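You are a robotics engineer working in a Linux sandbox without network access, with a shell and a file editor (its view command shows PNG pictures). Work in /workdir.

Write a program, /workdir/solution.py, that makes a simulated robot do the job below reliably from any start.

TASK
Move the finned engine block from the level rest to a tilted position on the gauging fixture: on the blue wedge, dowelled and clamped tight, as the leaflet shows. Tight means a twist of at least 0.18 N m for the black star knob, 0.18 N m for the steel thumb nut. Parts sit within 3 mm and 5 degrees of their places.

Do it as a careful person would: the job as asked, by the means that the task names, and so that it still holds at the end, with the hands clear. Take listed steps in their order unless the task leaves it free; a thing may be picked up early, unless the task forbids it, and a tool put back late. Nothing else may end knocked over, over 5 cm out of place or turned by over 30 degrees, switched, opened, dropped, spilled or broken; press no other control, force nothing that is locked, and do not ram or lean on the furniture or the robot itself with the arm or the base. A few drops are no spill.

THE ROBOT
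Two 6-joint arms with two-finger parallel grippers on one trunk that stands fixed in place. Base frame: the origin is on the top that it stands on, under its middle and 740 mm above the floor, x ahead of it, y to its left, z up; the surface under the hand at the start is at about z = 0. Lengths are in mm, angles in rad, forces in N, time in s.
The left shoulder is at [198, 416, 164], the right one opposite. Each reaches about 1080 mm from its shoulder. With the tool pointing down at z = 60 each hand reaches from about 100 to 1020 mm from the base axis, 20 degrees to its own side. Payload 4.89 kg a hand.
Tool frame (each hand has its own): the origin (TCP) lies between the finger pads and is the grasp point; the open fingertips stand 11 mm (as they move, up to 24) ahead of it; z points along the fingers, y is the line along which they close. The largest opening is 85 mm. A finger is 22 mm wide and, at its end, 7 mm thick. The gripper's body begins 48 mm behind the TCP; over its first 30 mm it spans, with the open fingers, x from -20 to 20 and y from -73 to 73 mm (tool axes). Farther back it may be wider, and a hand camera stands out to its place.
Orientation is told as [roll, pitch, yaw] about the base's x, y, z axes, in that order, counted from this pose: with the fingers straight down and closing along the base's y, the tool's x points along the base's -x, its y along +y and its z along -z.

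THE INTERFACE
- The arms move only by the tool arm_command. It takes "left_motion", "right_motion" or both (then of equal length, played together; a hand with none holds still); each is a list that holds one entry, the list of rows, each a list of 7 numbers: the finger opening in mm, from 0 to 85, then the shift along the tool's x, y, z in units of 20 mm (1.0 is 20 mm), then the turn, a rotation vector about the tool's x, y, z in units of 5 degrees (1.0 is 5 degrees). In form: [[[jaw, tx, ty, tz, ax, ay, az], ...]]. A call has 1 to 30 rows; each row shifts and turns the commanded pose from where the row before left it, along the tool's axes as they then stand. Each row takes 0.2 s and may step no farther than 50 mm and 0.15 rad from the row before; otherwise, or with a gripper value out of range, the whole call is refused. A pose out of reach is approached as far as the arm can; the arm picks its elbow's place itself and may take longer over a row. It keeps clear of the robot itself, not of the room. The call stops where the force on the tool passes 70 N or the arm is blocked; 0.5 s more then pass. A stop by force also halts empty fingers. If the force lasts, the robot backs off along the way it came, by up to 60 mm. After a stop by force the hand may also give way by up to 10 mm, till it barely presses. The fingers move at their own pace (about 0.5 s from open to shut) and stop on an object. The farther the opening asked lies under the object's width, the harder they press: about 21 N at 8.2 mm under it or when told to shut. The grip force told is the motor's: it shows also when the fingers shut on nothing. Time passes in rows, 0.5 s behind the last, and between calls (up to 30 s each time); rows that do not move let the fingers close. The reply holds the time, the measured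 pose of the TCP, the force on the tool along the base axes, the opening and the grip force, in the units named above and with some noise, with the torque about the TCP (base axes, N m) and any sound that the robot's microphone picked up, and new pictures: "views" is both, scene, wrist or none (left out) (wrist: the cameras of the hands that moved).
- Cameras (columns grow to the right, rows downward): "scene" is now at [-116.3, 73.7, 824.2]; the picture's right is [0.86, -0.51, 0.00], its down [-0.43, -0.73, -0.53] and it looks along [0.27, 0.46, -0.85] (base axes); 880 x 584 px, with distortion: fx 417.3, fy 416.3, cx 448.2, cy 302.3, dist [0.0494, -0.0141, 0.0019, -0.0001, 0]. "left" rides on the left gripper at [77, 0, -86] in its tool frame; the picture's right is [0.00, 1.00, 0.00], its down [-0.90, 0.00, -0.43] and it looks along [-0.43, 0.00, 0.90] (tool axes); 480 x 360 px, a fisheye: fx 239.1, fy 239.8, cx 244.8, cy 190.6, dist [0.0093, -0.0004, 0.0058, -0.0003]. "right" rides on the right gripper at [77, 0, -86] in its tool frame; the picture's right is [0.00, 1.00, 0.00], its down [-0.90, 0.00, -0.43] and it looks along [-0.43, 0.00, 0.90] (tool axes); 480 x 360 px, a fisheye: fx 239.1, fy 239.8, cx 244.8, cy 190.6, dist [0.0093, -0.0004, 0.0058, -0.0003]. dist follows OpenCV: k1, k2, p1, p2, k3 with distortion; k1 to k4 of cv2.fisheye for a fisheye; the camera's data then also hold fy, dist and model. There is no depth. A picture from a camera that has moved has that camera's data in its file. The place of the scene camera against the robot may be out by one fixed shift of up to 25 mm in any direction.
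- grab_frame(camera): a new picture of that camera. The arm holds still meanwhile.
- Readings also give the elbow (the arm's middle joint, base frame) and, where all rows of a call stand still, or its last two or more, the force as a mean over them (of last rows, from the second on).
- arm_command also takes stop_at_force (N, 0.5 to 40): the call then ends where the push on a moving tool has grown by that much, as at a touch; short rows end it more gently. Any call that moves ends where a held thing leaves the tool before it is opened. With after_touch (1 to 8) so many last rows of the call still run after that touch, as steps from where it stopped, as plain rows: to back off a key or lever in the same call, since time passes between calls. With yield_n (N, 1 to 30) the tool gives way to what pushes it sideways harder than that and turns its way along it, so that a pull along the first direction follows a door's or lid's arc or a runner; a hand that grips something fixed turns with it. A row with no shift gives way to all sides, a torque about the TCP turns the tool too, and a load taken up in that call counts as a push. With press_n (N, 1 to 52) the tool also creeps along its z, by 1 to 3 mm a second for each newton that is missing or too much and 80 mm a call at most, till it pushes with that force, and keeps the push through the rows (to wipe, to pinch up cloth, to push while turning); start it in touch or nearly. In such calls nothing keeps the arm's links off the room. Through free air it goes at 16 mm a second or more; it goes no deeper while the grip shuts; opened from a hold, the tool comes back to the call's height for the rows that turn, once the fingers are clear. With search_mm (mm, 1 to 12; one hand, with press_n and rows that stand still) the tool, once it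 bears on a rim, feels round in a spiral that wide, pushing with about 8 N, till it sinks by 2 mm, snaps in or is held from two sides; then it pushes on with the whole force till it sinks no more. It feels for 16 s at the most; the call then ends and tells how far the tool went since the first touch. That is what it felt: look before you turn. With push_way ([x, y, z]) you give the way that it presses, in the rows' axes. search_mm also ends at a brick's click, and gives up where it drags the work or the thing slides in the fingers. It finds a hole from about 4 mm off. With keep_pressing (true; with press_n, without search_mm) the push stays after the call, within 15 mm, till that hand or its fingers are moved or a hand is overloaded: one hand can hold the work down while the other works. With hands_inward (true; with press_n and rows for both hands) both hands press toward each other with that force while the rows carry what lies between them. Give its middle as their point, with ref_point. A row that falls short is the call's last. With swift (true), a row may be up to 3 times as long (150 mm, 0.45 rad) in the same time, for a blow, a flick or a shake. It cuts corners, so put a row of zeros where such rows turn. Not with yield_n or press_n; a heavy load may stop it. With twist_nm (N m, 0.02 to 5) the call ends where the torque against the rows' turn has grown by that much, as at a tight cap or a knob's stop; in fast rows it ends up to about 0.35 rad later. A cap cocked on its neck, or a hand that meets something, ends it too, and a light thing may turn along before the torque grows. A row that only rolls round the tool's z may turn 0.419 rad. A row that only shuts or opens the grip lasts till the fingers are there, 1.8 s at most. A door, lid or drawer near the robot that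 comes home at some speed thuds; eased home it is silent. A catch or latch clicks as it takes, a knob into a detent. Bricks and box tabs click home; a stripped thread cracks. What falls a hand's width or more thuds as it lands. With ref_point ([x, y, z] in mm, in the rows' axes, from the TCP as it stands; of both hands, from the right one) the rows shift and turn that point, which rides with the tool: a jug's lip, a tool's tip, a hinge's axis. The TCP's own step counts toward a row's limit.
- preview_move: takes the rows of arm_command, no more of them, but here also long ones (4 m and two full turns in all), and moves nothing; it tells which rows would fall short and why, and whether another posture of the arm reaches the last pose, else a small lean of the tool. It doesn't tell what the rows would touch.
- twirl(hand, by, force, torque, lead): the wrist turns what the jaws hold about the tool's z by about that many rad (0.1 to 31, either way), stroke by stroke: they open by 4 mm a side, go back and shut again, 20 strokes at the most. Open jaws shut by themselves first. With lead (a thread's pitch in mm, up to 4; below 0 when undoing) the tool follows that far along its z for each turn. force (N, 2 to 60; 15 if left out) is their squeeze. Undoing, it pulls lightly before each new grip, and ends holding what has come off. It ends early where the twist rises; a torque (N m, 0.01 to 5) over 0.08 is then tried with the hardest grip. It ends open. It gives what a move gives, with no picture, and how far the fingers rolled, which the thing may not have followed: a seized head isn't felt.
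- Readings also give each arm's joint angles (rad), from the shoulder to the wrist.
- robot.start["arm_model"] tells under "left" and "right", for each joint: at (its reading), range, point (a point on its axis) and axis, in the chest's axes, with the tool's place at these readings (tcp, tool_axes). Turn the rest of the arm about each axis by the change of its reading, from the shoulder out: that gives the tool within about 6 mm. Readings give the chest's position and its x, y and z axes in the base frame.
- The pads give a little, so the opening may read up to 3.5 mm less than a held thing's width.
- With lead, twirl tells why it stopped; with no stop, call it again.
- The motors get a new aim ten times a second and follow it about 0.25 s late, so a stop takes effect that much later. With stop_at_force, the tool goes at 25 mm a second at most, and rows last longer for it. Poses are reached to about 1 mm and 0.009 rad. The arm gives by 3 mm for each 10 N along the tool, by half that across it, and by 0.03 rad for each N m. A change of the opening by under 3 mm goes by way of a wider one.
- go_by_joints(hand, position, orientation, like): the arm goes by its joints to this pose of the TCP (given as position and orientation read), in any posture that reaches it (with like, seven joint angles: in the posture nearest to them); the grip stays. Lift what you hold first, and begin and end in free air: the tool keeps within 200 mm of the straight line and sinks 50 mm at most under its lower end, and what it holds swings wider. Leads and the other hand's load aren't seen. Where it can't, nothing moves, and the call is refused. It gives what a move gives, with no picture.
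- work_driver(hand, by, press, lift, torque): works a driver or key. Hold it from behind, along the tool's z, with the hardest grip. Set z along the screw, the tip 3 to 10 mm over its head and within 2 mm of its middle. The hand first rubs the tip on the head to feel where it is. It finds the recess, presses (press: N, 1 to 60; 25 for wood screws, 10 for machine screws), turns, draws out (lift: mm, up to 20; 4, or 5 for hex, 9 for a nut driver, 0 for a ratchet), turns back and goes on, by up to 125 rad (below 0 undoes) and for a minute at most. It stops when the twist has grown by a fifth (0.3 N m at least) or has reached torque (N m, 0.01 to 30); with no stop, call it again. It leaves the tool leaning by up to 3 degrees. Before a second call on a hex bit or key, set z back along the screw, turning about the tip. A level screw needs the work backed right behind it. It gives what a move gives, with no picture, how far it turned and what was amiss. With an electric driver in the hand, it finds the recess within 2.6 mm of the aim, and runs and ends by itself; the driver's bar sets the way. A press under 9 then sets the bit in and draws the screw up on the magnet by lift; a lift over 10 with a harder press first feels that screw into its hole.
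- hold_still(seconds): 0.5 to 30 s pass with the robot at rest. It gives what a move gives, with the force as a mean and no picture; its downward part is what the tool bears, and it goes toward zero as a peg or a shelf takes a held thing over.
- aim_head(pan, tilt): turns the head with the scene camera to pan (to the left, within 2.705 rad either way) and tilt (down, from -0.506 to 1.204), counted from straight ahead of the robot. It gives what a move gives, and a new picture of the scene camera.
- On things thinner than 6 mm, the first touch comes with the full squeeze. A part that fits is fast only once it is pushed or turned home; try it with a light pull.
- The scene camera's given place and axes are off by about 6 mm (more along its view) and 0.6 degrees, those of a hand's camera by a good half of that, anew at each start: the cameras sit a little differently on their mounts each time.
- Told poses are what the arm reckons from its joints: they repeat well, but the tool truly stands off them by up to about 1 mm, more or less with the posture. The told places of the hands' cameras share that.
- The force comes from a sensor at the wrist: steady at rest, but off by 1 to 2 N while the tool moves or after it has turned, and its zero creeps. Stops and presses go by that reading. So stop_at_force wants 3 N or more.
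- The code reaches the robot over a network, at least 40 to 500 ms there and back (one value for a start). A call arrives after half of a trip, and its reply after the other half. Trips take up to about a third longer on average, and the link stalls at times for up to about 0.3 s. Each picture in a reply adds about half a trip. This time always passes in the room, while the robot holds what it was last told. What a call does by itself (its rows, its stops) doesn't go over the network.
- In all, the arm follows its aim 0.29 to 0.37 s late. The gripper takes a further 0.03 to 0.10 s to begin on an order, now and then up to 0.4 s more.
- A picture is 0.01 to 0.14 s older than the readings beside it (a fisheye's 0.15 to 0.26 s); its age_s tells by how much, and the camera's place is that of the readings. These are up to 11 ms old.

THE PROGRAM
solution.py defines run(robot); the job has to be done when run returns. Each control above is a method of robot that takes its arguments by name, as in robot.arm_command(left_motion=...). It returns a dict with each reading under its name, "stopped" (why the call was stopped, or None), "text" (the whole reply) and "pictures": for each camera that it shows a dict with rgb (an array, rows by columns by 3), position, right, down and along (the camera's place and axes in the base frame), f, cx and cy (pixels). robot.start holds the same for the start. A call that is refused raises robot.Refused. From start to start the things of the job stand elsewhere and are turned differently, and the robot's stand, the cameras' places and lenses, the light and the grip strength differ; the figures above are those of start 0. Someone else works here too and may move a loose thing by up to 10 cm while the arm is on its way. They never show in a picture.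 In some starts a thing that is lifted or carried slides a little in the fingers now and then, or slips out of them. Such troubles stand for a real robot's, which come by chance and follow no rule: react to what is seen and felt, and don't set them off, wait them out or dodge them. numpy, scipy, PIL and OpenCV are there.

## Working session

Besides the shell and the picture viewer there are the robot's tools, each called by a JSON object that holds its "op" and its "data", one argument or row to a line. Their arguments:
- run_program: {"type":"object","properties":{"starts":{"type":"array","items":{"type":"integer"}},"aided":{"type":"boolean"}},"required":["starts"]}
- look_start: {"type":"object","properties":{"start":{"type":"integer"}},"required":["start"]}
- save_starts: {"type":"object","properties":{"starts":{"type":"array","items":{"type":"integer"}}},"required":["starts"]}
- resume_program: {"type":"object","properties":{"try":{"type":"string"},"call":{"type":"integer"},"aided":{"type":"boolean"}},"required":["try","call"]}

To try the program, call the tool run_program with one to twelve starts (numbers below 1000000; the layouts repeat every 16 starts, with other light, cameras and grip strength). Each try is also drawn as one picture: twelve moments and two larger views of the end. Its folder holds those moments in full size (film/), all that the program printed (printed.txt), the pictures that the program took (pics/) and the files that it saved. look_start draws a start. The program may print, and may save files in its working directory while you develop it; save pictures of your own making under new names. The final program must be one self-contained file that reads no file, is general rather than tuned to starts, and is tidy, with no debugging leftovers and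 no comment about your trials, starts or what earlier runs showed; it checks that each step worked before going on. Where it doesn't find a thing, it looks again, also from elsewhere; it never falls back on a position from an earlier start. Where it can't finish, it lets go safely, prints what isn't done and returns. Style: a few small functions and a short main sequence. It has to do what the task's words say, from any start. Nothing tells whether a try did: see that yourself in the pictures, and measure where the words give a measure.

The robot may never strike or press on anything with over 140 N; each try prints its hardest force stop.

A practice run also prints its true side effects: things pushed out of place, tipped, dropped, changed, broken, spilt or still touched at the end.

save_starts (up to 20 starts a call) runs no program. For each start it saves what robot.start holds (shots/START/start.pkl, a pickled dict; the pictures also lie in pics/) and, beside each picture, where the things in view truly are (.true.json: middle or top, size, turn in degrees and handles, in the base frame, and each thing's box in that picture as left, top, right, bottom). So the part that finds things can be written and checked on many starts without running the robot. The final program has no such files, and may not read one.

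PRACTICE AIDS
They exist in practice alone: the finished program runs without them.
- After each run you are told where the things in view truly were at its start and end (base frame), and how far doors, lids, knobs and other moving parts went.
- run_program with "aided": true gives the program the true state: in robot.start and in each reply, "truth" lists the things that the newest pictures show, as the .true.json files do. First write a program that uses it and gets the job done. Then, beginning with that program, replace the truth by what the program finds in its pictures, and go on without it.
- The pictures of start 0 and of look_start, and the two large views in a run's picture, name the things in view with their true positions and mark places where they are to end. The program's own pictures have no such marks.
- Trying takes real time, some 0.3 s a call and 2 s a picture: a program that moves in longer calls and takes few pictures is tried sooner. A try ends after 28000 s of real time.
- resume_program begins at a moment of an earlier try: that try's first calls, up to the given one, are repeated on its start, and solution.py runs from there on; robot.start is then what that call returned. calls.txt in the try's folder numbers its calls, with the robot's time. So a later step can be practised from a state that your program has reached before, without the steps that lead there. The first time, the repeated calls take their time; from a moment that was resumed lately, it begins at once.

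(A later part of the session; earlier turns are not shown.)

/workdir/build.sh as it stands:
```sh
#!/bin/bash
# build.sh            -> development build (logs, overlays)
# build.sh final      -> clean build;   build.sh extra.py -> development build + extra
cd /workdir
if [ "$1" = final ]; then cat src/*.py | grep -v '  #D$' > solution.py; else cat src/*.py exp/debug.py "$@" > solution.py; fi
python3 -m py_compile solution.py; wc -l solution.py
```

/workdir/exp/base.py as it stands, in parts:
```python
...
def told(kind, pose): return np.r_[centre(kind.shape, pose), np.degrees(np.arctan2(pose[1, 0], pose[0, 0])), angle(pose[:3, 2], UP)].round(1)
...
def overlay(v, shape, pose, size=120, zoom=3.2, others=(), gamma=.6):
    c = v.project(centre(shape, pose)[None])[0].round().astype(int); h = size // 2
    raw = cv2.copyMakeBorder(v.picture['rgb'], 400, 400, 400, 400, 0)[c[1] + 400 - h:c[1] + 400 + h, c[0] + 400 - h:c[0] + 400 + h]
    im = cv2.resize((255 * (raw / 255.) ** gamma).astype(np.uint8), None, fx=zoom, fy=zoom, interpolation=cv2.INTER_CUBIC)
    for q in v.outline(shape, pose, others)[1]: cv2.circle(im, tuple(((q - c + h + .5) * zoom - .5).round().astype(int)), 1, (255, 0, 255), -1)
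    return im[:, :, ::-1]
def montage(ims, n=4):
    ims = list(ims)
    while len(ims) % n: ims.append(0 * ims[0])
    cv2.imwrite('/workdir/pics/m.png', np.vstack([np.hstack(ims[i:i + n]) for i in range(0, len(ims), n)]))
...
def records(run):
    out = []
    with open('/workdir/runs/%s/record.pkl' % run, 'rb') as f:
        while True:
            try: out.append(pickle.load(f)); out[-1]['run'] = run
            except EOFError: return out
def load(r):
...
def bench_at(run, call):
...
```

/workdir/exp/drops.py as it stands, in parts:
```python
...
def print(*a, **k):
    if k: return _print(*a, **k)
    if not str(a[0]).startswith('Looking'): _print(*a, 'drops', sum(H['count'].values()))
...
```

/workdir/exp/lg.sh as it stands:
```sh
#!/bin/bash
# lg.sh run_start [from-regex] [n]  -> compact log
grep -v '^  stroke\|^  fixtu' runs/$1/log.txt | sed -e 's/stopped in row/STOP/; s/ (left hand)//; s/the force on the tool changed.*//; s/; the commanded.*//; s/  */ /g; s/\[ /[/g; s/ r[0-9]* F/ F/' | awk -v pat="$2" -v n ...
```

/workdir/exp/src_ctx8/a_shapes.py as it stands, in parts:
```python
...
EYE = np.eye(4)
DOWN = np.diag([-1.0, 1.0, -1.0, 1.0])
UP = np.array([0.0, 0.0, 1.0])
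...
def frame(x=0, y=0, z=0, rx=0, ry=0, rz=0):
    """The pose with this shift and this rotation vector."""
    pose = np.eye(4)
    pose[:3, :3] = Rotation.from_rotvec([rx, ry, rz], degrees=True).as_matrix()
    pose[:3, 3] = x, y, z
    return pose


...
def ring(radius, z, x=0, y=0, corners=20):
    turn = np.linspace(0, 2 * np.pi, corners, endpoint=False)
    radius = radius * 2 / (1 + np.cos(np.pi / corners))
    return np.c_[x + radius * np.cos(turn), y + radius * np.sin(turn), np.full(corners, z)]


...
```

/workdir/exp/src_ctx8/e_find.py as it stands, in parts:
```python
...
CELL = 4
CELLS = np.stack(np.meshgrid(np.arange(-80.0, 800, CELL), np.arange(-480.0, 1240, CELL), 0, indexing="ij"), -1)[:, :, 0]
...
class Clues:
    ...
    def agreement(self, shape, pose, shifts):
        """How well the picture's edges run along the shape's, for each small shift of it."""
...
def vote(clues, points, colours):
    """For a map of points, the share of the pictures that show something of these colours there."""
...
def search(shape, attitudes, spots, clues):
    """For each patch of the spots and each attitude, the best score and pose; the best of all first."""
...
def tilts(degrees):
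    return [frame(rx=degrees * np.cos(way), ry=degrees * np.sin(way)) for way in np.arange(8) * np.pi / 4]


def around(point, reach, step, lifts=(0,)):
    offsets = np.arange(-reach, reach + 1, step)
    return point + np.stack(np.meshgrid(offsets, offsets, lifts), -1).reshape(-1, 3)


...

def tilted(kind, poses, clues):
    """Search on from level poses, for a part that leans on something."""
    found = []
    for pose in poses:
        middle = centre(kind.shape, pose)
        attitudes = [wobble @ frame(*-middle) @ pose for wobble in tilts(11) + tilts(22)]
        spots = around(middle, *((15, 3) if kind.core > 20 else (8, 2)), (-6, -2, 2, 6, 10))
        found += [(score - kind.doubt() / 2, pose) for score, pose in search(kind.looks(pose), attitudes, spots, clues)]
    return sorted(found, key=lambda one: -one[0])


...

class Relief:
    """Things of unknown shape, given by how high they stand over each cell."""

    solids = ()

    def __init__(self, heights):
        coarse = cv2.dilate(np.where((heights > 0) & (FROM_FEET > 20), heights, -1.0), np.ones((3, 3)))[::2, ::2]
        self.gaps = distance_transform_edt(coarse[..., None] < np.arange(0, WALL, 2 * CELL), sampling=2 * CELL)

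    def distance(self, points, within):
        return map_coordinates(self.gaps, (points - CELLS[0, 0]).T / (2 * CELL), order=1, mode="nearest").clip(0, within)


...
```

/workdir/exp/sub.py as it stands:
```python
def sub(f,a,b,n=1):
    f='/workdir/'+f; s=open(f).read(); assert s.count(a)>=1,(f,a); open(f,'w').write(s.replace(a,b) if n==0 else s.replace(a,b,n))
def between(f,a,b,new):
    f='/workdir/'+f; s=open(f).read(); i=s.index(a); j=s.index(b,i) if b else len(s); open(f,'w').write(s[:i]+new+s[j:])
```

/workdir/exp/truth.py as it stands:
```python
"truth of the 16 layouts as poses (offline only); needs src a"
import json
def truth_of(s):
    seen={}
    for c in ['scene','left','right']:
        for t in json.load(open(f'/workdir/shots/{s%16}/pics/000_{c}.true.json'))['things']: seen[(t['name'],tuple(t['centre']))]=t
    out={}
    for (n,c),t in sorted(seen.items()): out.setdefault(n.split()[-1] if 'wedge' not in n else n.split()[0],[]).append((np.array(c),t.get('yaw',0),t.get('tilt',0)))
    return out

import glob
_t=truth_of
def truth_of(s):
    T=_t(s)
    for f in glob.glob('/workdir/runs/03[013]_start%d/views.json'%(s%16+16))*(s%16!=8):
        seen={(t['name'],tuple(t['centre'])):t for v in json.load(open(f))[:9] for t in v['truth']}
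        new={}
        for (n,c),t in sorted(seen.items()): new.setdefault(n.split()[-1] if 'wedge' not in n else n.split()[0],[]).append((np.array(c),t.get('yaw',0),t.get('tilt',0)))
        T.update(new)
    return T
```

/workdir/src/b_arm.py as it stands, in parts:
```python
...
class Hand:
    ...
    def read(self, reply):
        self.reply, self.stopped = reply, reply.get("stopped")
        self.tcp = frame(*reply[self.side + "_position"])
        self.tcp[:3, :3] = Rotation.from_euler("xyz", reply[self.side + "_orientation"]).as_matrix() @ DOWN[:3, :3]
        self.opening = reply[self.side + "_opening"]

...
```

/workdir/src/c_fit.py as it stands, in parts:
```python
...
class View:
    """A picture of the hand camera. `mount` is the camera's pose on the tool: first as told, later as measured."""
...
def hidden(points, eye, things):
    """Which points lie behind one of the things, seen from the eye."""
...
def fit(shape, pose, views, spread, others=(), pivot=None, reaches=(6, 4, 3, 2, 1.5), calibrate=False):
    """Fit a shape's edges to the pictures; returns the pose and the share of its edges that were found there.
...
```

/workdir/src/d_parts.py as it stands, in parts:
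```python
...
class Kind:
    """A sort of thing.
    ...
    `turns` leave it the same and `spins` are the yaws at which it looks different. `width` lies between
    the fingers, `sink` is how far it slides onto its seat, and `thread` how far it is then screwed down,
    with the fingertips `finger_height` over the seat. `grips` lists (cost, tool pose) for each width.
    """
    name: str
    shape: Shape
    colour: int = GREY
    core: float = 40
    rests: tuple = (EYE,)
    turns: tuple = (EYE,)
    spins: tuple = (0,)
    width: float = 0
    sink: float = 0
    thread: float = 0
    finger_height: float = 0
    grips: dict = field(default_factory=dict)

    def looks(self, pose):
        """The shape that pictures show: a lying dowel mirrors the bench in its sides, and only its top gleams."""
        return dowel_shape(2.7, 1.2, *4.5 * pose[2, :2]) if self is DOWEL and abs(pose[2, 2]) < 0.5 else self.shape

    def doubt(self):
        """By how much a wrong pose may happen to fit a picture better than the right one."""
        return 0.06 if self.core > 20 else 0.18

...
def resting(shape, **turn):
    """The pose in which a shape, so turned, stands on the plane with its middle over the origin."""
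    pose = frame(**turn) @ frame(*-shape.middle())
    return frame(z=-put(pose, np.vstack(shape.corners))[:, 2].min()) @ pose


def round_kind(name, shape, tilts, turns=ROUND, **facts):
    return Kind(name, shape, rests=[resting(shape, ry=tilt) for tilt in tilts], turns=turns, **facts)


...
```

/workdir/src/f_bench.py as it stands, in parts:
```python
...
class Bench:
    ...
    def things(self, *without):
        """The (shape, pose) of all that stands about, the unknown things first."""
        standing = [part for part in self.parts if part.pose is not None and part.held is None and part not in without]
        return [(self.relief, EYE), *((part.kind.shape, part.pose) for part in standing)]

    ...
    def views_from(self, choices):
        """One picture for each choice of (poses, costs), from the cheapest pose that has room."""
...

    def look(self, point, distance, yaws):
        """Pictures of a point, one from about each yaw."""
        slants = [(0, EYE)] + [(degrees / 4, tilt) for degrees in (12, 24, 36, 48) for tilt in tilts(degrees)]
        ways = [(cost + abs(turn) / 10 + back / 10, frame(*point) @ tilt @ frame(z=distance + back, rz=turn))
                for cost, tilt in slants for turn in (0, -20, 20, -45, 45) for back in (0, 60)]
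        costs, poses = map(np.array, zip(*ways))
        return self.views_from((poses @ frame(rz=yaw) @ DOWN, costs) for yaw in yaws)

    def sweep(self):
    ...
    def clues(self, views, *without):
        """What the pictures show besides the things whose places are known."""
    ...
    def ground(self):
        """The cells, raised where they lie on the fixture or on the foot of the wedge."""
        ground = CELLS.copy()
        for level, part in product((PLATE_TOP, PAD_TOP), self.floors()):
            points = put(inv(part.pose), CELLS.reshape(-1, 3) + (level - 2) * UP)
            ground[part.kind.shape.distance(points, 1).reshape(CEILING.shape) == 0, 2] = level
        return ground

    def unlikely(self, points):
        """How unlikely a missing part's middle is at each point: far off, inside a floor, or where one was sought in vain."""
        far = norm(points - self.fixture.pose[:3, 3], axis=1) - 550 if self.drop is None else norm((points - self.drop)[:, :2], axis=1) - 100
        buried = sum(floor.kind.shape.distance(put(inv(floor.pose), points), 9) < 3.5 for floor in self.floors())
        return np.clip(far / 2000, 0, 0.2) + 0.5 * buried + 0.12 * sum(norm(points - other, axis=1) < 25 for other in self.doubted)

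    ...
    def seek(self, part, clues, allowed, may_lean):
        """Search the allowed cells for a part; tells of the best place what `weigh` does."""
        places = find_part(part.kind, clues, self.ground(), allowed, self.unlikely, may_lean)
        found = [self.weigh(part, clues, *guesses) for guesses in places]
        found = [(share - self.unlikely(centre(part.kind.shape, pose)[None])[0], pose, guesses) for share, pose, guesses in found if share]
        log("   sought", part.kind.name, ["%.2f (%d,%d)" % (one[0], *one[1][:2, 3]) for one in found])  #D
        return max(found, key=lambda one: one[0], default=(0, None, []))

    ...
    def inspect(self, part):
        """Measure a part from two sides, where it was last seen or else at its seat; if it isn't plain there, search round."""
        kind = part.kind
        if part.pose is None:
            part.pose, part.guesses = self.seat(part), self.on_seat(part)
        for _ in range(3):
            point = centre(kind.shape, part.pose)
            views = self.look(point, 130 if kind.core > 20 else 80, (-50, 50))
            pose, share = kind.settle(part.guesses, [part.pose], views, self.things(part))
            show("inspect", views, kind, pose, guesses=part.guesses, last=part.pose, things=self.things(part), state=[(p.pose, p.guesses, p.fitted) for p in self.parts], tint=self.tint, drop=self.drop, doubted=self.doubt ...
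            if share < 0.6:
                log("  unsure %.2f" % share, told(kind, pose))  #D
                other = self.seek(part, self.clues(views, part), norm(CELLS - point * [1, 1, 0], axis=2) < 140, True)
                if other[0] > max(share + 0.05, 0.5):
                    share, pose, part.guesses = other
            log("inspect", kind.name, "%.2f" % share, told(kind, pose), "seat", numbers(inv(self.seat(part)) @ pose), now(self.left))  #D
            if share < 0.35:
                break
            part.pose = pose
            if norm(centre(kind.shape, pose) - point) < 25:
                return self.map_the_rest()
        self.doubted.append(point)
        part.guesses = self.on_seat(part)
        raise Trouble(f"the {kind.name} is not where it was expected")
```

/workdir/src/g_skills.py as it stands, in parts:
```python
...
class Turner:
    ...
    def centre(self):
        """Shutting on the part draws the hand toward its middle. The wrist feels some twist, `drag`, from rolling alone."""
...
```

{"op": "run_program", "data": {
  "starts": [16],
  "aided": true
}}

```text
start 16: the program ran to its end; ended at 802 s after 426 calls; force stops 0; side effects: none; picture: runs/042_start16/film.png
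truly, at the start (base frame, mm): blue tilt wedge middle [260.0, 187.0, 50.0], turned -90.0 degrees; steel dowel middle [388.0, 710.0, 18.0], turned -152.0 degrees; steel dowel middle [359.0, 919.0, 18.0], turned -111.0 degrees; finned engine block middle [187.0, 635.0, 49.0], turned 42.0 degrees; brass clamp disc middle [176.0, 858.0, 8.0], turned 133.0 degrees; steel thumb nut middle [429.0, 890.0, 9.0], turned 172.0 degrees; black star knob middle [411.0, 653.0, 13.0], turned -5.0 degrees; hinge pin middle [385.0, -63.0, 47.0], turned -90.0 degrees; red tilt wedge middle [365.0, 194.0, 58.0], turned -90.0 degrees; nylon washer middle [320.0, -37.0, 21.0], turned -90.0 degrees; dowel holder middle [330.0, 840.0, 8.0], turned -90.0 degrees; nylon washer middle [320.0, -89.0, 21.0], turned -90.0 degrees; flanged bush middle [255.0, -37.0, 18.0], turned -90.0 degrees; hinge pin middle [385.0, -167.0, 47.0], turned -90.0 degrees; peg board middle [320.0, -115.0, 13.0], turned -90.0 degrees; red locking cap middle [320.0, -141.0, 18.0], turned 0.0 degrees
truly, at the end (base frame, mm): blue tilt wedge middle [285.0, 462.0, 66.0], turned -90.0 degrees; finned engine block middle [187.0, 635.0, 49.0], turned 42.0 degrees; brass clamp disc middle [287.0, 863.0, 8.0], turned 63.0 degrees; steel thumb nut middle [322.0, 428.0, 30.0], turned 155.0 degrees; black star knob middle [411.0, 653.0, 13.0], turned -5.0 degrees
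Stopped, as there is no room to take the thumb nut. Not done: thumb nut, dowel, dowel, engine block, clamp disc, star knob drops 2
```

```bash
cd /workdir && exp/lg.sh 042_start16 'FITTED blue' 120
```

```text
FITTED blue wedge c158 t296 F[0.2 -2.6 1.8] jaw 85.1 
 travel left 14 [427.98 889.42 88.75 0. 0. -50. ]
 travel left 14 [427.98 889.42 88.75 0. 0. 50. ]
 truth [[429.0, 890.0, 9.0, 0.0]]
inspect thumb nut 0.80 [427.9 890.5 9.6 -1.3 0. ] seat [-489.85 143.47 -22.91 0.12 0.12 88.61] c164 t306 F[0.8 -1.9 1.6] jaw 85.1 
grip thumb nut seat w29 take 11.7 leave 9.1 lean 10 7
 travel left 2 [434.48 901.28 80.68 -5.12 9.11 58.56]
take thumb nut 0.87 [0.07 0.17 -0. 0. -0. 0.01] c167 t310 F[-0.1 -2.1 2.6] jaw 45.2 
 shut [-0.51 -0.04 -0.56 -0.02 0.09 0.1 ] c170 t315 F[-0.3 -1.4 2. ] jaw 29.6 
 hold [0.57 0.49 0.48 0.26 0.45 0.36 0.27] [-0.12 0.06 -0.05 -0. -0.01 0.11] c172 t318 F[0.1 0.2 -0.8] jaw 29.6 
 travel left 19 [288.46 397.39 84.11 3.79 9.51 -44.67]
DROP thumb nut [289. 398. 83.] c176 t326 F[1.5 2.8 -2.2] jaw 0.0 the held thing left the tool (harness) 
 astray [-0.06 0.74 1.02 -0.28 -0.07 0.29] [-0.34 -0.51 2.63 2.05 1.73 -1.12] left joints allow a turn about the tool's z of: [1.92, -4.189]
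TROUBLE the left hand was stopped on its way: the held thing left the tool (harness) c176 t326 F[1.5 2.8 -2.2] jaw 0.0 the held thing left the tool (harness) 
 travel left 24 [320. -200. 310. 0. 25. 0.]
 travel left 7 [430. 0. 310. 0. 10. 0.]
 travel left 6 [280. 120. 310. 0. 25. 0.]
 travel left 7 [380. 300. 310. 0. 10. 0.]
 travel left 6 [380. 500. 310. 0. 10. 0.]
 travel left 9 [260. 740. 310. 0. 25. 0.]
 travel left 6 [450. 720. 310. 0. 10. 0.]
 travel left 8 [400. 950. 310. 0. 10. 0.]
 travel left 7 [190. 930. 310. 0. 25. 0.]
 sought thumb nut ['0.42 (277,-315)', '0.76 (307,418)', '0.22 (725,1060)', '0.37 (725,758)']
 found thumb nut 0.76 (0.35) 4 [307.1 418.4 32.9 -0.1 0. ]
 travel left 24 [307.08 418.42 112.86 0. 0. -50. ]
 travel left 26 [307.08 418.42 112.86 0. 0. 95. ]
 truth [[308.0, 418.0, 33.0, 0.0]]
inspect thumb nut 0.72 [307.6 418.5 32.9 1.7 0. ] seat [-18.09 22.31 -0.84 0.13 0.12 91.62] c212 t396 F[-0.8 -3.8 2.5] jaw 85.1 
grip thumb nut seat w29 take 4.9 leave 9.3 lean 20 3
 travel left 31 [308.37 393.97 102.56 15.39 15.87 -87.3 ]
take thumb nut 0.97 [0.24 -0.06 -0. -0. -0. 0.02] c218 t410 F[0.5 1.6 -0.9] jaw 45.2 
 shut [0.12 -0.5 0.54 0.2 -0.12 -0.07] c221 t415 F[-0.2 0.2 1.6] jaw 29.6 
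 hold [0.55 0.42 0.39 0.34 0.43 0.18 0.44] [-0.24 0.01 -0.05 0.01 -0. 0.02] c223 t417 F[-0.9 -0.2 -0.8] jaw 29.6 
 travel left 6 [290.27 395.66 83.96 7.65 18.79 -44.44]
DROP thumb nut [290. 396. 84.] c225 t422 F[-0.5 -1.3 0.3] jaw 0.0 the held thing left the tool (harness) 
 astray [0.19 0.26 -0.3 -0.25 -0.29 -0.1 ] [-0.19 -0.36 2.56 2. 1.85 -0.94] left joints allow a turn about the tool's z of: [2.094, -4.014]
TROUBLE the left hand was stopped on its way: the held thing left the tool (harness) c225 t422 F[-0.5 -1.3 0.3] jaw 0.0 the held thing left the tool (harness) 
 travel left 20 [340. -150. 310. 5.45 24.6 24.6 ]
 travel left 7 [450. 50. 310. 2.18 9.84 24.94]
 travel left 6 [300. 170. 310. 5.45 24.6 24.6 ]
 travel left 7 [400. 350. 310. 2.18 9.84 24.94]
 travel left 6 [400. 550. 310. 2.18 9.84 24.94]
 travel left 9 [280. 790. 310. 5.45 24.6 24.6 ]
 travel left 6 [470. 770. 310. 2.18 9.84 24.94]
 travel left 7 [420. 1000. 310. 2.18 9.84 24.94]
 travel left 7 [210. 980. 310. 5.45 24.6 24.6 ]
 sought thumb nut ['0.44 (333,437)', '0.29 (724,104)', '0.36 (731,1089)', '-0.17 (322,349)']
 found thumb nut 0.44 (0.30) 2 [327. 437.1 28.8 -178.8 49. ]
 travel left 24 [327.02 437.09 108.78 0. 0. -50. ]
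 travel left 8 [327.02 437.09 108.78 0. 0. 5. ]
 truth [[322.0, 428.0, 30.0, 153.0]]
 unsure 0.31 [326.5 436. 28.8 176.4 49. ]
 sought thumb nut ['0.16 (310,382)', '0.45 (322,419)', '0.27 (259,466)', '0.31 (336,433)']
inspect thumb nut 0.31 [326.5 436. 28.8 176.4 49. ] seat [-35.08 47.96 -1.84 39.69 37.46 -87.41] c260 t484 F[-1.5 -1.7 1.5] jaw 85.1 
TROUBLE the thumb nut is not where it was expected c260 t484 F[-1.5 -1.7 1.5] jaw 85.1 
 travel left 16 [210. 880. 310. -5.45 24.6 -24.6 ]
 travel left 7 [420. 900. 310. -2.18 9.84 -24.94]
 travel left 8 [470. 670. 310. -2.18 9.84 -24.94]
 travel left 6 [280. 690. 310. -5.45 24.6 -24.6 ]
 travel left 8 [400. 450. 310. -2.18 9.84 -24.94]
 travel left 7 [400. 250. 310. -2.18 9.84 -24.94]
 travel left 7 [300. 70. 310. -5.45 24.6 -24.6 ]
 travel left 6 [450. -50. 310. -2.18 9.84 -24.94]
 travel left 7 [340. -250. 310. -5.45 24.6 -24.6 ]
 sought thumb nut ['0.30 (323,425)', '0.17 (727,779)', '-0.27 (339,495)', '0.26 (341,474)']
 found thumb nut 0.30 (0.28) 2 [319.9 420. 28.9 -127.2 49. ]
 travel left 30 [319.88 419.98 108.86 0. 0. -50. ]
 travel left 26 [319.88 419.98 108.86 0. 0. 95. ]
 truth [[322.0, 428.0, 30.0, 153.0]]
 unsure 0.34 [322.9 421.7 28.8 -127.9 49. ]
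 sought thumb nut ['0.33 (312,426)', '0.28 (310,399)', '0.33 (312,426)', '0.26 (328,362)']
inspect thumb nut 0.34 [322.9 421.7 28.8 -127.9 49. ] seat [-26.62 41.73 -1.83 16.18 47.3 -35.63] c294 t553 F[0.3 -2.4 2.2] jaw 85.1 
TROUBLE the thumb nut is not where it was expected c294 t553 F[0.3 -2.4 2.2] jaw 85.1 
 travel left 23 [190. 930. 310. 0. 25. 0.]
 travel left 7 [400. 950. 310. 0. 10. 0.]
 travel left 8 [450. 720. 310. 0. 10. 0.]
 travel left 6 [260. 740. 310. 0. 25. 0.]
 travel left 9 [380. 500. 310. 0. 10. 0.]
 travel left 6 [380. 300. 310. 0. 10. 0.]
 travel left 7 [280. 120. 310. 0. 25. 0.]
 travel left 6 [430. 0. 310. 0. 10. 0.]
 travel left 7 [320. -200. 310. 0. 25. 0.]
 sought thumb nut ['0.52 (285,-461)', '0.30 (726,-136)', '0.43 (731,1057)', '0.28 (296,324)']
 found thumb nut 0.52 (0.29) 4 [283.8 -452.6 13.9 -76.6 90. ]
 travel left 10 [263.21 -432. 150.86 -8.11 -8.85 -4.98]
 travel left 8 [283.79 -423.48 150.86 -11.23 5.24 49.81]
 truth [[322.0, 428.0, 30.0, 153.0]]
 unsure 0.52 [283. -446.9 9.1 -0.7 0. ]
 sought thumb nut ['0.30 (283,-446)']
inspect thumb nut 0.52 [283. -446.9 9.1 -0.7 0. ] seat [847.25 -3.96 -27.04 0.12 0.12 89.2 ] c326 t613 F[-1. 0.6 -0.6] jaw 85.1 
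TROUBLE there is no room to take the thumb nut c326 t613 F[-1. 0.6 -0.6] jaw 85.1 
 travel left 9 [340. -150. 310. 5.45 24.6 24.6 ]
 travel left 7 [450. 50. 310. 2.18 9.84 24.94]
 travel left 6 [300. 170. 310. 5.45 24.6 24.6 ]
 travel left 6 [400. 350. 310. 2.18 9.84 24.94]
 travel left 6 [400. 550. 310. 2.18 9.84 24.94]
 travel left 9 [280. 790. 310. 5.45 24.6 24.6 ]
 travel left 6 [470. 770. 310. 2.18 9.84 24.94]
 travel left 7 [420. 1000. 310. 2.18 9.84 24.94]
 travel left 7 [210. 980. 310. 5.45 24.6 24.6 ]
TROUBLE the hand finds no place to look from c350 t647 F[1.3 2.9 -1.5] jaw 85.1 
 travel left 7 [210. 880. 310. -5.45 24.6 -24.6 ]
 travel left 7 [420. 900. 310. -2.18 9.84 -24.94]
 travel left 8 [470. 670. 310. -2.18 9.84 -24.94]
 travel left 6 [280. 690. 310. -5.45 24.6 -24.6 ]
 travel left 8 [400. 450. 310. -2.18 9.84 -24.94]
 travel left 7 [400. 250. 310. -2.18 9.84 -24.94]
 travel left 7 [300. 70. 310. -5.45 24.6 -24.6 ]
 travel left 6 [450. -50. 310. -2.18 9.84 -24.94]
 travel left 7 [340. -250. 310. -5.45 24.6 -24.6 ]
 travel left 11 [262.88 -432.93 150.83 -4.24 -11.64 -49.81]
 travel left 16 [304.05 -432.93 150.83 -4.24 11.64 49.81]
 truth [[322.0, 428.0, 30.0, 153.0]]
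 unsure 0.44 [280.4 -447.2 9. 0.5 0. ]
 sought thumb nut ['0.35 (284,-444)']
inspect thumb nut 0.44 [280.4 -447.2 9. 0.5 0. ] seat [847.53 -6.49 -27.08 0.12 0.12 90.39] c381 t703 F[0.9 1. -0.8] jaw 85.1 
TROUBLE there is no room to take the thumb nut c381 t703 F[0.9 1. -0.8] jaw 85.1 
 travel left 8 [320. -200. 310. 0. 25. 0.]
 travel left 7 [430. 0. 310. 0. 10. 0.]
```

View /workdir/runs/042_start16/film.png

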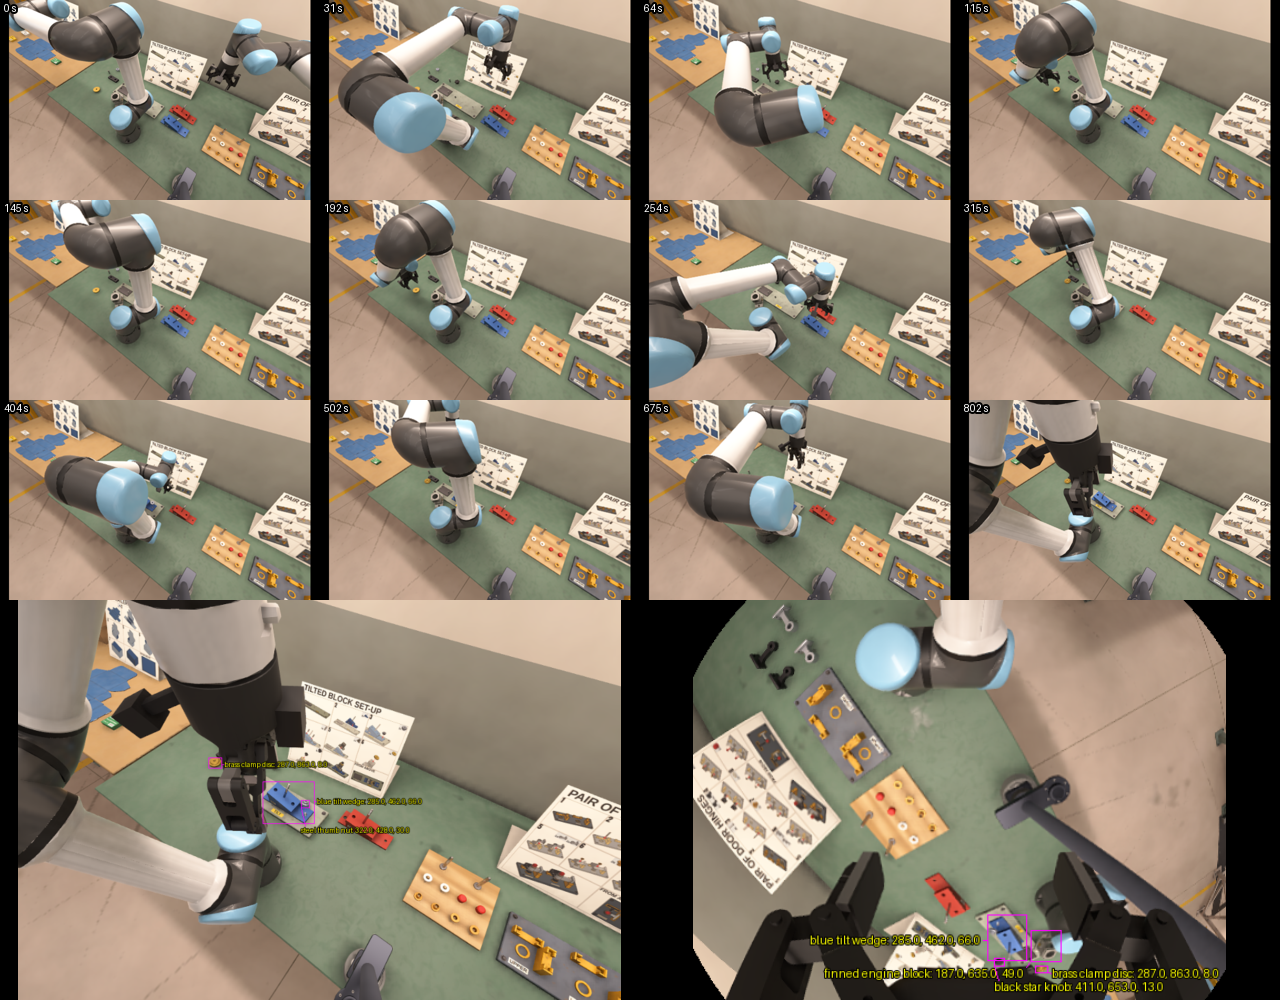

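```bash
cd /workdir && cat /tmp/v1.py; cat exp/base.py; python3 /tmp/v1.py 042_start16 inspect 255 300
```

```text
exec(open('/workdir/exp/base.py').read())
run=sys.argv[1]; ims=[]
for r in records(run):
    if r['tag'] in sys.argv[2].split(',') and int(sys.argv[3])<=r['call']<=int(sys.argv[4]):
        r.setdefault('things',[]); V,k,th=load(r)
        for v in V:
            sz=int(sys.argv[5]) if len(sys.argv)>5 else 100
            im=overlay(v,k.looks(r['pose']),r['pose'],size=sz,zoom=300/sz); raw=overlay(v,k.shape,r['pose'],size=sz,zoom=300/sz,others=[(type('S',(),{'solids':[np.array([[0,0,1,-1e6]])]}),EYE)])
            ims+= [label(raw,'%s c%d'%(r['tag'],r['call'])),im]
montage(ims[:20],4)
"offline: loads src + debug stubs; view_of(file, opening)"
import glob, json, pickle, sys
for _f in sorted(glob.glob('/workdir/src/*.py')): exec(compile(open(_f).read(), _f, 'exec'))
np.set_printoptions(suppress=True, precision=2, linewidth=220)
def log(*a): print(*a)
def now(h): return ''
def said(h): return ''
def show(*a, **k): pass
def keep(*a): pass
def told(kind, pose): return np.r_[centre(kind.shape, pose), np.degrees(np.arctan2(pose[1, 0], pose[0, 0])), angle(pose[:3, 2], UP)].round(1)
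CAM = frame(77, 0, -86); CAM[:3, :3] = Rotation.from_matrix(np.transpose([[0, 1, 0], [-.9, 0, -.43], [-.43, 0, .9]])).as_matrix()
def view_of(f, opening=85):
    p = json.load(open(f.replace('.png', '.json'))); p['rgb'] = cv2.imread(f)[:, :, ::-1].copy()
    t = frame(*p['position']); t[:3, :3] = Rotation.from_matrix(np.transpose([p[k] for k in ("right", "down", "along")])).as_matrix()
    return View(p, t @ inv(CAM), opening, np.zeros((0, 4)))
def overlay(v, shape, pose, size=120, zoom=3.2, others=(), gamma=.6):
    c = v.project(centre(shape, pose)[None])[0].round().astype(int); h = size // 2
    raw = cv2.copyMakeBorder(v.picture['rgb'], 400, 400, 400, 400, 0)[c[1] + 400 - h:c[1] + 400 + h, c[0] + 400 - h:c[0] + 400 + h]
    im = cv2.resize((255 * (raw / 255.) ** gamma).astype(np.uint8), None, fx=zoom, fy=zoom, interpolation=cv2.INTER_CUBIC)
    for q in v.outline(shape, pose, others)[1]: cv2.circle(im, tuple(((q - c + h + .5) * zoom - .5).round().astype(int)), 1, (255, 0, 255), -1)
    return im[:, :, ::-1]
def montage(ims, n=4):
    ims = list(ims)
    while len(ims) % n: ims.append(0 * ims[0])
    cv2.imwrite('/workdir/pics/m.png', np.vstack([np.hstack(ims[i:i + n]) for i in range(0, len(ims), n)]))
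KINDS = {k.name: k for k in PLAINEST + [FIXTURE, LEAFLET]}
_PICS = {}
def records(run):
    out = []
    with open('/workdir/runs/%s/record.pkl' % run, 'rb') as f:
        while True:
            try: out.append(pickle.load(f)); out[-1]['run'] = run
            except EOFError: return out
def load(r):
    "views, kind, things of a record; sets the mount"
    run = r['run']
    if run not in _PICS:
        F = sorted(glob.glob('/workdir/runs/%s/pics/*_left.json' % run), key=lambda f: int(f.split('/')[-1].split('_')[0])); _PICS[run] = F, np.array([json.load(open(f))['position'] for f in F])
    F, P = _PICS[run]; View.mount = r['mount'] if norm(r['mount'][:3, 3]) > 50 else CAM @ r['mount']; views = []
    for pos, tcp, opening in r['views']:
        d = norm(P - pos, axis=1); f = F[r.get('pic') or int(d.argmin())]
        p = json.load(open(f)); p['rgb'] = cv2.imread(f.replace('.json', '.png'))[:, :, ::-1].copy()
        v = View(p, tcp, opening, np.zeros((0, 4))); v.file = f; views.append(v)
    return views, KINDS[r['kind']], [(KINDS[n].shape, p) for n, p in r['things']]
def label(im, text):
    im = np.ascontiguousarray(im); cv2.putText(im, text, (4, 16), 0, .5, (0, 255, 255), 1, cv2.LINE_AA); return im
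class Fake:
    "a robot that only holds readings"
    def __init__(self, left=PARKED, right=PARKED):
        self.start = {}
        for s, j in (('left', left), ('right', right)): self.start.update(readings(s, j))
def readings(s, j, opening=85.):
    t = skeleton(np.array(j)[None])[0][0]; t = t if s == 'left' else MIRROR @ t @ MIRROR
    return {s + '_position': t[:3, 3], s + '_orientation': Rotation.from_matrix(t[:3, :3] @ DOWN[:3, :3]).as_euler('xyz'), s + '_opening': opening, s + '_joint angles': np.insert(j, 2, 0)}
def place(hand, tcp, opening=85.):
    hand.read({**hand.reply, **readings(hand.side, joints_for(hand.mirrored(tcp)), opening)})
def pics_views(run, ids):
    "views from a run's left pictures, by their order"
    F = sorted(glob.glob('/workdir/runs/%s/pics/*_left.json' % run), key=lambda f: int(f.split('/')[-1].split('_')[0])); out = []; B = Bench(Fake())
    for i in ids:
        p = json.load(open(F[i])); p['rgb'] = cv2.imread(F[i].replace('.json', '.png'))[:, :, ::-1].copy()
        t = frame(*p['position']); t[:3, :3] = Rotation.from_matrix(np.transpose([p[k] for k in ("right", "down", "along")])).as_matrix()
        place(B.left, t @ inv(CAM)); out.append(View(p, t @ inv(CAM), 85, np.vstack([B.left.balls(), B.right.balls()])))
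    return out
def bench_of(run):
    View.mount = None; B = Bench(Fake()); V = pics_views(run, range(1, 14)); look = B.look; B.look = lambda *a: V[9:]
    B.find_fixture(V[:9]); B.take_stock(V[:9]); del B.look
    return B
def bench_at(run, call):
    "the bench as it was known at the last inspect up to that call"
    R = [r for r in records(run) if r['call'] <= call]; st = [r for r in R if r['tag'] == 'stock'][-1]; last = [r for r in R if 'state' in r][-1]
    B = Bench(Fake()); V = load(st)[0]
    for v in V: place(B.left, v.tcp); v.__init__(v.picture, v.tcp, v.opening, np.vstack([B.left.balls(), B.right.balls()]))
    B.tint, B.drop, B.doubted = last['tint'], last['drop'], list(last['doubted']); B.heights = walled(carve([Clues(v, B.tint) for v in V]))
    for p, s in zip(B.parts, last['state']): p.pose, p.guesses, p.fitted = s
    if last['tag'] == 'inspect':
        part = next(p for p in B.parts if p.kind.name == last['kind'] and p.pose is not None and np.allclose(p.pose, last['last'])); part.pose = last['pose']; place(B.left, last['views'][-1][1])
    else: part = None
    B.map_the_rest(); return B, part, V
```

View /workdir/pics/m.png

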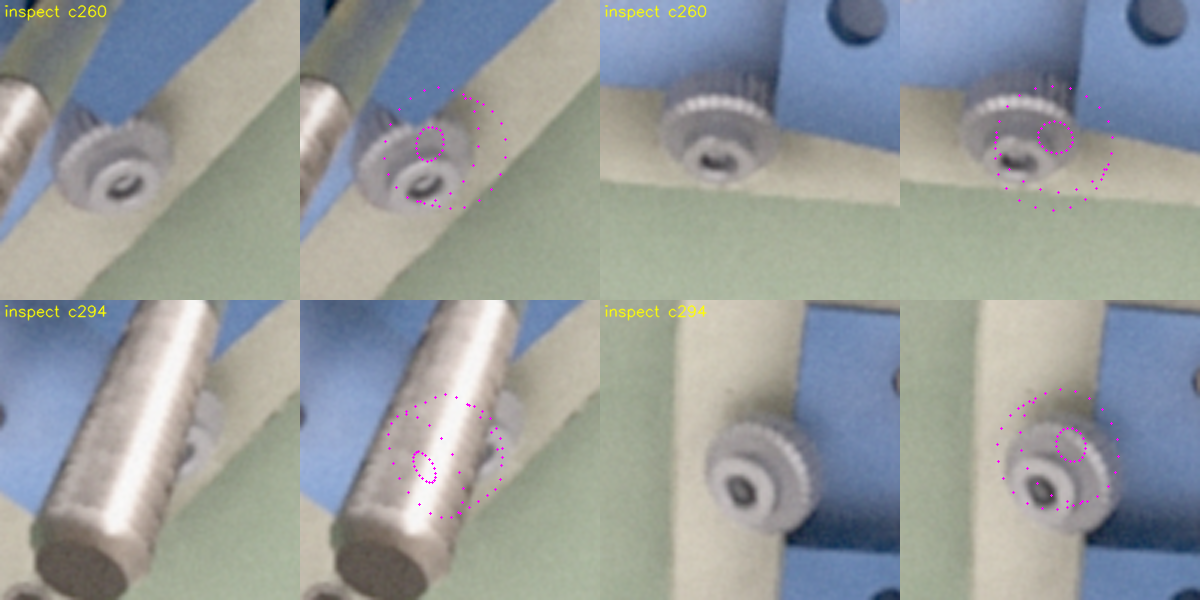

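```bash
cd /workdir && cp -r src exp/src_ctx9 && python3 - <<'E'
exec(open('exp/sub.py').read())
sub('src/f_bench.py', '''    def look(self, point, distance, yaws):
        """Pictures of a point, one from about each yaw."""
''', '''    def look(self, point, distance, yaws, *without):
        """Pictures of a point, one from about each yaw, with little in the line of sight."""
''')
sub('src/f_bench.py', '''        return self.views_from((poses @ frame(rz=yaw) @ DOWN, costs) for yaw in yaws)
''', '''        choices = []
        for tools in (poses @ frame(rz=yaw) @ DOWN for yaw in yaws):
            eyes = (tools @ View.mount)[:, :3, 3]
            blocked = sum(hidden(eyes, spot, self.things(*without)) for spot in point + ring(9, 3, corners=6))
            choices.append((tools, costs + 3 * blocked))
        return self.views_from(choices)
''')
sub('src/f_bench.py', "views = self.look(point, 130 if kind.core > 20 else 80, (-50, 50))", "views = self.look(point, 130 if kind.core > 20 else 80, (-50, 50), part)")
between('src/e_find.py', 'def tilted(kind, poses, clues):', 'class Relief:', '''def standing(kind, rest, clues, ground, allowed):
    """Search the allowed cells that have the part's colour, for a part that rests on the ground so."""
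    votes = vote(clues, ground + UP * min(25, centre(kind.shape, rest)[2]), [kind.colour])
    spots = ground[allowed & (cv2.blur(votes, (int(kind.core / CELL),) * 2) > 0.55)]
    if kind.core < 20:
        spots = (spots[:, None] + around(0, 1, 2)).reshape(-1, 3)
    yaws = kind.spins if abs(rest[2, 2]) > 0.99 else range(0, 360, 10 if kind.core < 20 else 6)
    return search(kind.looks(rest), [frame(rz=yaw) @ rest for yaw in yaws], spots, clues)


def tilted(kind, starts, clues):
    """Search on from poses on the ground, for a part that leans on something."""
    found = []
    for _, pose in starts:
        middle = centre(kind.shape, pose)
        attitudes = [wobble @ frame(*-middle) @ pose for wobble in [EYE, *tilts(11), *tilts(22)]]
        spots = around(middle, *((15, 3) if kind.core > 20 else (8, 2)), (-6, -2, 2, 6, 10))
        found += [(score - kind.doubt() / 2, pose) for score, pose in search(kind.looks(pose), attitudes, spots, clues)]
    return sorted(found, key=lambda one: -one[0])


def find_part(kind, clues, ground, allowed, unlikely, may_lean):
    """For the few likeliest places of a part, its poses there: one for each way to rest, and perhaps a leaning one."""
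    found, starts = [standing(kind, rest, clues, ground, allowed) for rest in kind.rests], []
    if may_lean:
        propped = [standing(kind, resting(kind.shape, ry=tilt), clues, ground, allowed) for tilt in kind.props]
        starts = found[0][:8 if kind.core > 20 else 1] + [ones[0] for ones in found[1:] + propped if ones]
    found.append(tilted(kind, starts, clues))
    middles = np.array([centre(kind.shape, pose) for ones in found for _, pose in ones]).reshape(-1, 3)
    scores = np.array([score for ones in found for score, _ in ones]) - unlikely(middles)
    least = scores.max(initial=-np.inf) - 0.18
    for _ in range(4):
        if (scores > least).any():
            middle = middles[scores.argmax()]
            scores[norm(middles - middle, axis=1) < 25] = -np.inf
            *level, leaning = [[pose for _, pose in ones if norm(centre(kind.shape, pose) - middle) < 25][:1] for ones in found]
            yield sum(level, []) or leaning, leaning


''')
sub('src/d_parts.py', "    rests: tuple = (EYE,)\n", "    rests: tuple = (EYE,)\n    props: tuple = ()\n")
sub('src/d_parts.py', "    return Kind(name, shape, rests=[resting(shape, ry=tilt) for tilt in tilts], turns=turns, **facts)", "    props = [tilt for tilt in range(25, max(tilts), 22) if abs(np.array(tilts) - tilt).min() > 10]\n    return Kind(name, shape, rests=[resting(shape, ry=tilt) for tilt in tilts], props=props, turns=turns, **facts)")
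E
cat exp/sub.py; grep -n "class Relief" -B3 -A3 src/e_find.py
cat > /tmp/t2.py <<'E'
exec(open('/workdir/exp/base.py').read())
import time
run=sys.argv[1]; ims=[]
for call in map(int, sys.argv[2:]):
    B, part, _ = bench_at(run, call)
    r=[r for r in records(run) if r['call']<=call and r['tag']=='inspect'][-1]
    V,k,th=load(r); point=centre(k.shape, r['last']); t=time.time()
    share,pose,g = B.seek(part, B.clues(V, part), norm(CELLS - point * [1, 1, 0], axis=2) < 140, True)
    print(call, k.name, k.props, '%.2f'%share, told(k,pose), '%.0fs'%(time.time()-t))
    for v in V: ims.append(overlay(v,k.looks(pose),pose,size=100,zoom=3,others=B.things(part)))
montage(ims,4)
E
export OMP_NUM_THREADS=1; python3 -u /tmp/t2.py 042_start16 260 294
```

```text
def sub(f,a,b,n=1):
    f='/workdir/'+f; s=open(f).read(); assert s.count(a)>=1,(f,a); open(f,'w').write(s.replace(a,b) if n==0 else s.replace(a,b,n))
def between(f,a,b,new):
    f='/workdir/'+f; s=open(f).read(); i=s.index(a); j=s.index(b,i) if b else len(s); open(f,'w').write(s[:i]+new+s[j:])
184-            yield sum(level, []) or leaning, leaning
185-
186-
187:class Relief:
188-    """Things of unknown shape, given by how high they stand over each cell."""
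189-
190-    solids = ()
   sought thumb nut ['0.45 (322,419)', '0.16 (310,382)', '0.27 (259,466)', '0.31 (336,433)']
260 thumb nut [25, 69, 113, 135, 157] 0.45 [319.8 425.9  28.7 114.4  49. ] 4s
   sought thumb nut ['0.33 (312,426)', '0.33 (312,426)', '0.28 (310,399)', '0.33 (312,426)']
294 thumb nut [25, 69, 113, 135, 157] 0.33 [319.1 429.   28.8  17.2  49. ] 3s
```

```bash
cd /workdir && cat > /tmp/t3.py <<'E'
exec(open('/workdir/exp/base.py').read())
run='042_start16'; ims=[]
for call in (260,294):
    B, part, _ = bench_at(run, call)
    r=[r for r in records(run) if r['call']<=call and r['tag']=='inspect'][-1]
    V,k,th=load(r)
    g=frame(322,428,30)@frame(rz=0)@frame(ry=-153)@frame(z=-9)
    pose,share=fit(k.shape,g,V,(4,4,4,16,16,6),B.things(part))
    C=B.clues(V,part)
    print('%.2f'%share,told(k,pose),pose[:3,2],[c.agreement(k.shape,pose,np.zeros((1,3))) for c in C], B.unlikely(centre(k.shape,pose)[None]))
    G=B.ground(); i=((centre(k.shape,pose)-CELLS[0,0])/4).round().astype(int); print(G[i[0],i[1]])
    votes = vote(C, G + UP * 14, [k.colour]); print(votes[i[0]-4:i[0]+5,i[1]-4:i[1]+5])
    for v,c in zip(V,C):
        ims.append(overlay(v,k.looks(pose),pose,size=100,zoom=3,others=B.things(part)))
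        w=copy(v); w.picture=dict(v.picture); pal=np.array([[128,128,128],[255,200,0],[0,0,255],[255,0,0],[0,255,0]],np.uint8); w.picture['rgb']=pal[c.colour]*c.open[...,None].astype(np.uint8)
        ims.append(overlay(w,k.looks(pose),pose,size=100,zoom=3,others=B.things(part)))
montage(ims,4)
E
export OMP_NUM_THREADS=1; python3 -u /tmp/t3.py
```

```text
0.57 [320.8 428.2  31.2 179.8 149.5] [-0.51 -0.01 -0.86] [array([0.35]), array([0.38])] [0.]
[320. 428.  16.]
[[0.  0.5 0.  0.  0.  0.  0.  0.  0. ]
 [0.  0.  0.  1.  1.  1.  0.  0.  0. ]
 [1.  1.  1.  1.  1.  1.  1.  0.  0. ]
 [1.  1.  1.  1.  1.  1.  1.  0.  0. ]
 [1.  0.5 1.  1.  1.  1.  1.  0.  1. ]
 [1.  1.  1.  1.  1.  1.  1.  0.5 1. ]
 [1.  1.  1.  1.  1.  1.  0.5 1.  1. ]
 [1.  0.5 1.  1.  1.  1.  1.  1.  1. ]
 [1.  0.  0.  1.  1.  0.  0.  0.  0. ]]
0.53 [321.2 427.8  30.1 179.5 153. ] [-0.45 -0.02 -0.89] [array([0.04]), array([0.41])] [0.12]
[320. 428.  16.]
[[0.  0.5 0.5 0.5 0.5 0.5 0.5 1.  1. ]
 [0.5 0.  0.5 1.  1.  1.  1.  1.  1. ]
 [0.  0.  0.5 1.  0.5 1.  1.  1.  1. ]
 [1.  1.  1.  1.  1.  1.  1.  1.  1. ]
 [1.  1.  1.  1.  1.  1.  1.  1.  1. ]
 [1.  1.  1.  1.  1.  1.  1.  0.5 0.5]
 [1.  0.5 1.  1.  1.  1.  1.  0.  0.5]
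 [1.  1.  1.  1.  1.  0.  1.  0.5 0.5]
 [0.  0.5 0.  1.  1.  1.  1.  0.5 0.5]]
```

View /workdir/pics/m.png

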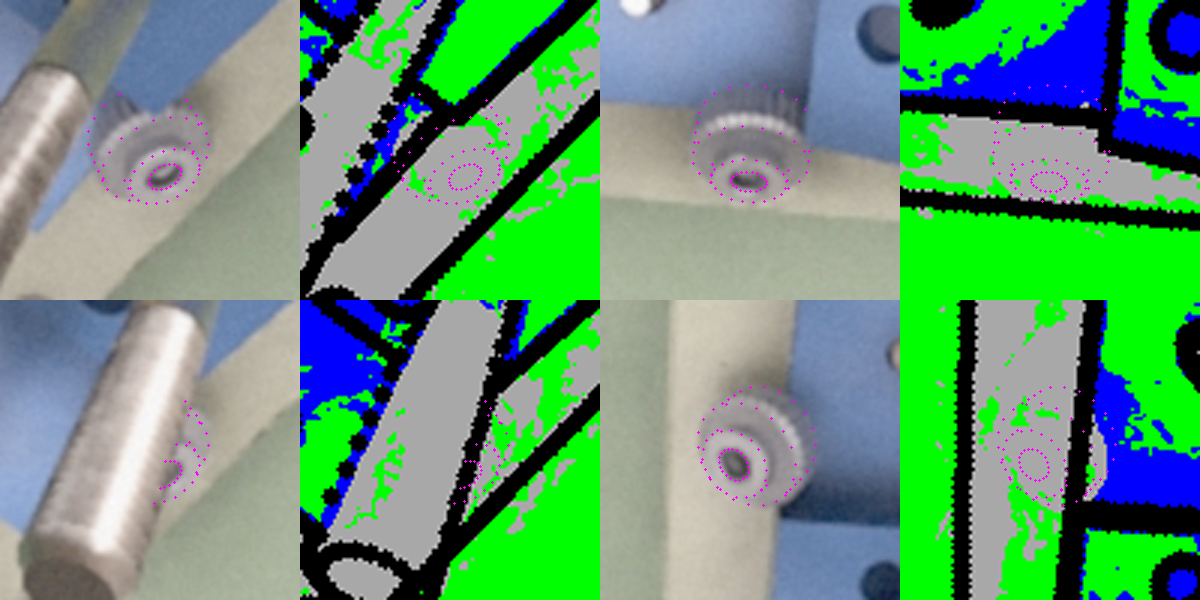

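```bash
cd /workdir && ./build.sh exp/drops.py && export OMP_NUM_THREADS=1 && python3 -u exp/dry.py 3 2>&1 | tail -3
```

```text
1751 solution.py
    eyes = (tools @ View.mount)[:, :3, 3]
            ~~~~~~^~~~~~~~~~~~
ValueError: matmul: Input operand 1 does not have enough dimensions (has 0, gufunc core with signature (n?,k),(k,m?)->(n?,m?) requires 1)
```

```bash
cd /workdir && sed -i '1a View.mount = CAM' exp/dry.py && head -12 exp/dry.py | cut -c1-200 && export OMP_NUM_THREADS=1 && python3 -u exp/dry.py 3 2>&1 | tail -3
```

```text
"kinematic dry run of the whole job (no vision, no physics): python3 exp/dry.py layout..."
View.mount = CAM
exec(open('/workdir/exp/base.py').read()); exec(open('/workdir/exp/truth.py').read())
import time
OUT=[]
def log(*a): OUT.append(' '.join(map(str,a)))
def show(*a,**k): pass
class Sim(Fake):
    Refused=ZeroDivisionError
    def __init__(s): super().__init__(); s.now=dict(s.start); s.t=0; s.calls=0
    def arm_command(s,**k):
        side='left' if 'left_motion' in k else 'right'; h=getattr(B,side); T=h.tcp; s.calls+=1
    View.mount = CAM
                 ^^^
NameError: name 'CAM' is not defined
```

```bash
cd /workdir && sed -i '2d' exp/dry.py && sed -i '2a View.mount = CAM' exp/dry.py && export OMP_NUM_THREADS=1 && python3 -u exp/dry.py 3 2>&1 | tail -3
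```

```text
3 17s robot 437s knob>R(440,760) 12.0/12.0/0 wedge 10.6/11.9/28 nut 11.7/9.0/10 [r o6 f105 s150] dowel 11.7/10.7/10 dowel 11.7/10.4/10 block 11.4/11.7/10 disc 12.0/8.5/0 knob 12.0/11.6/0 [l o0 f160 s170]
```

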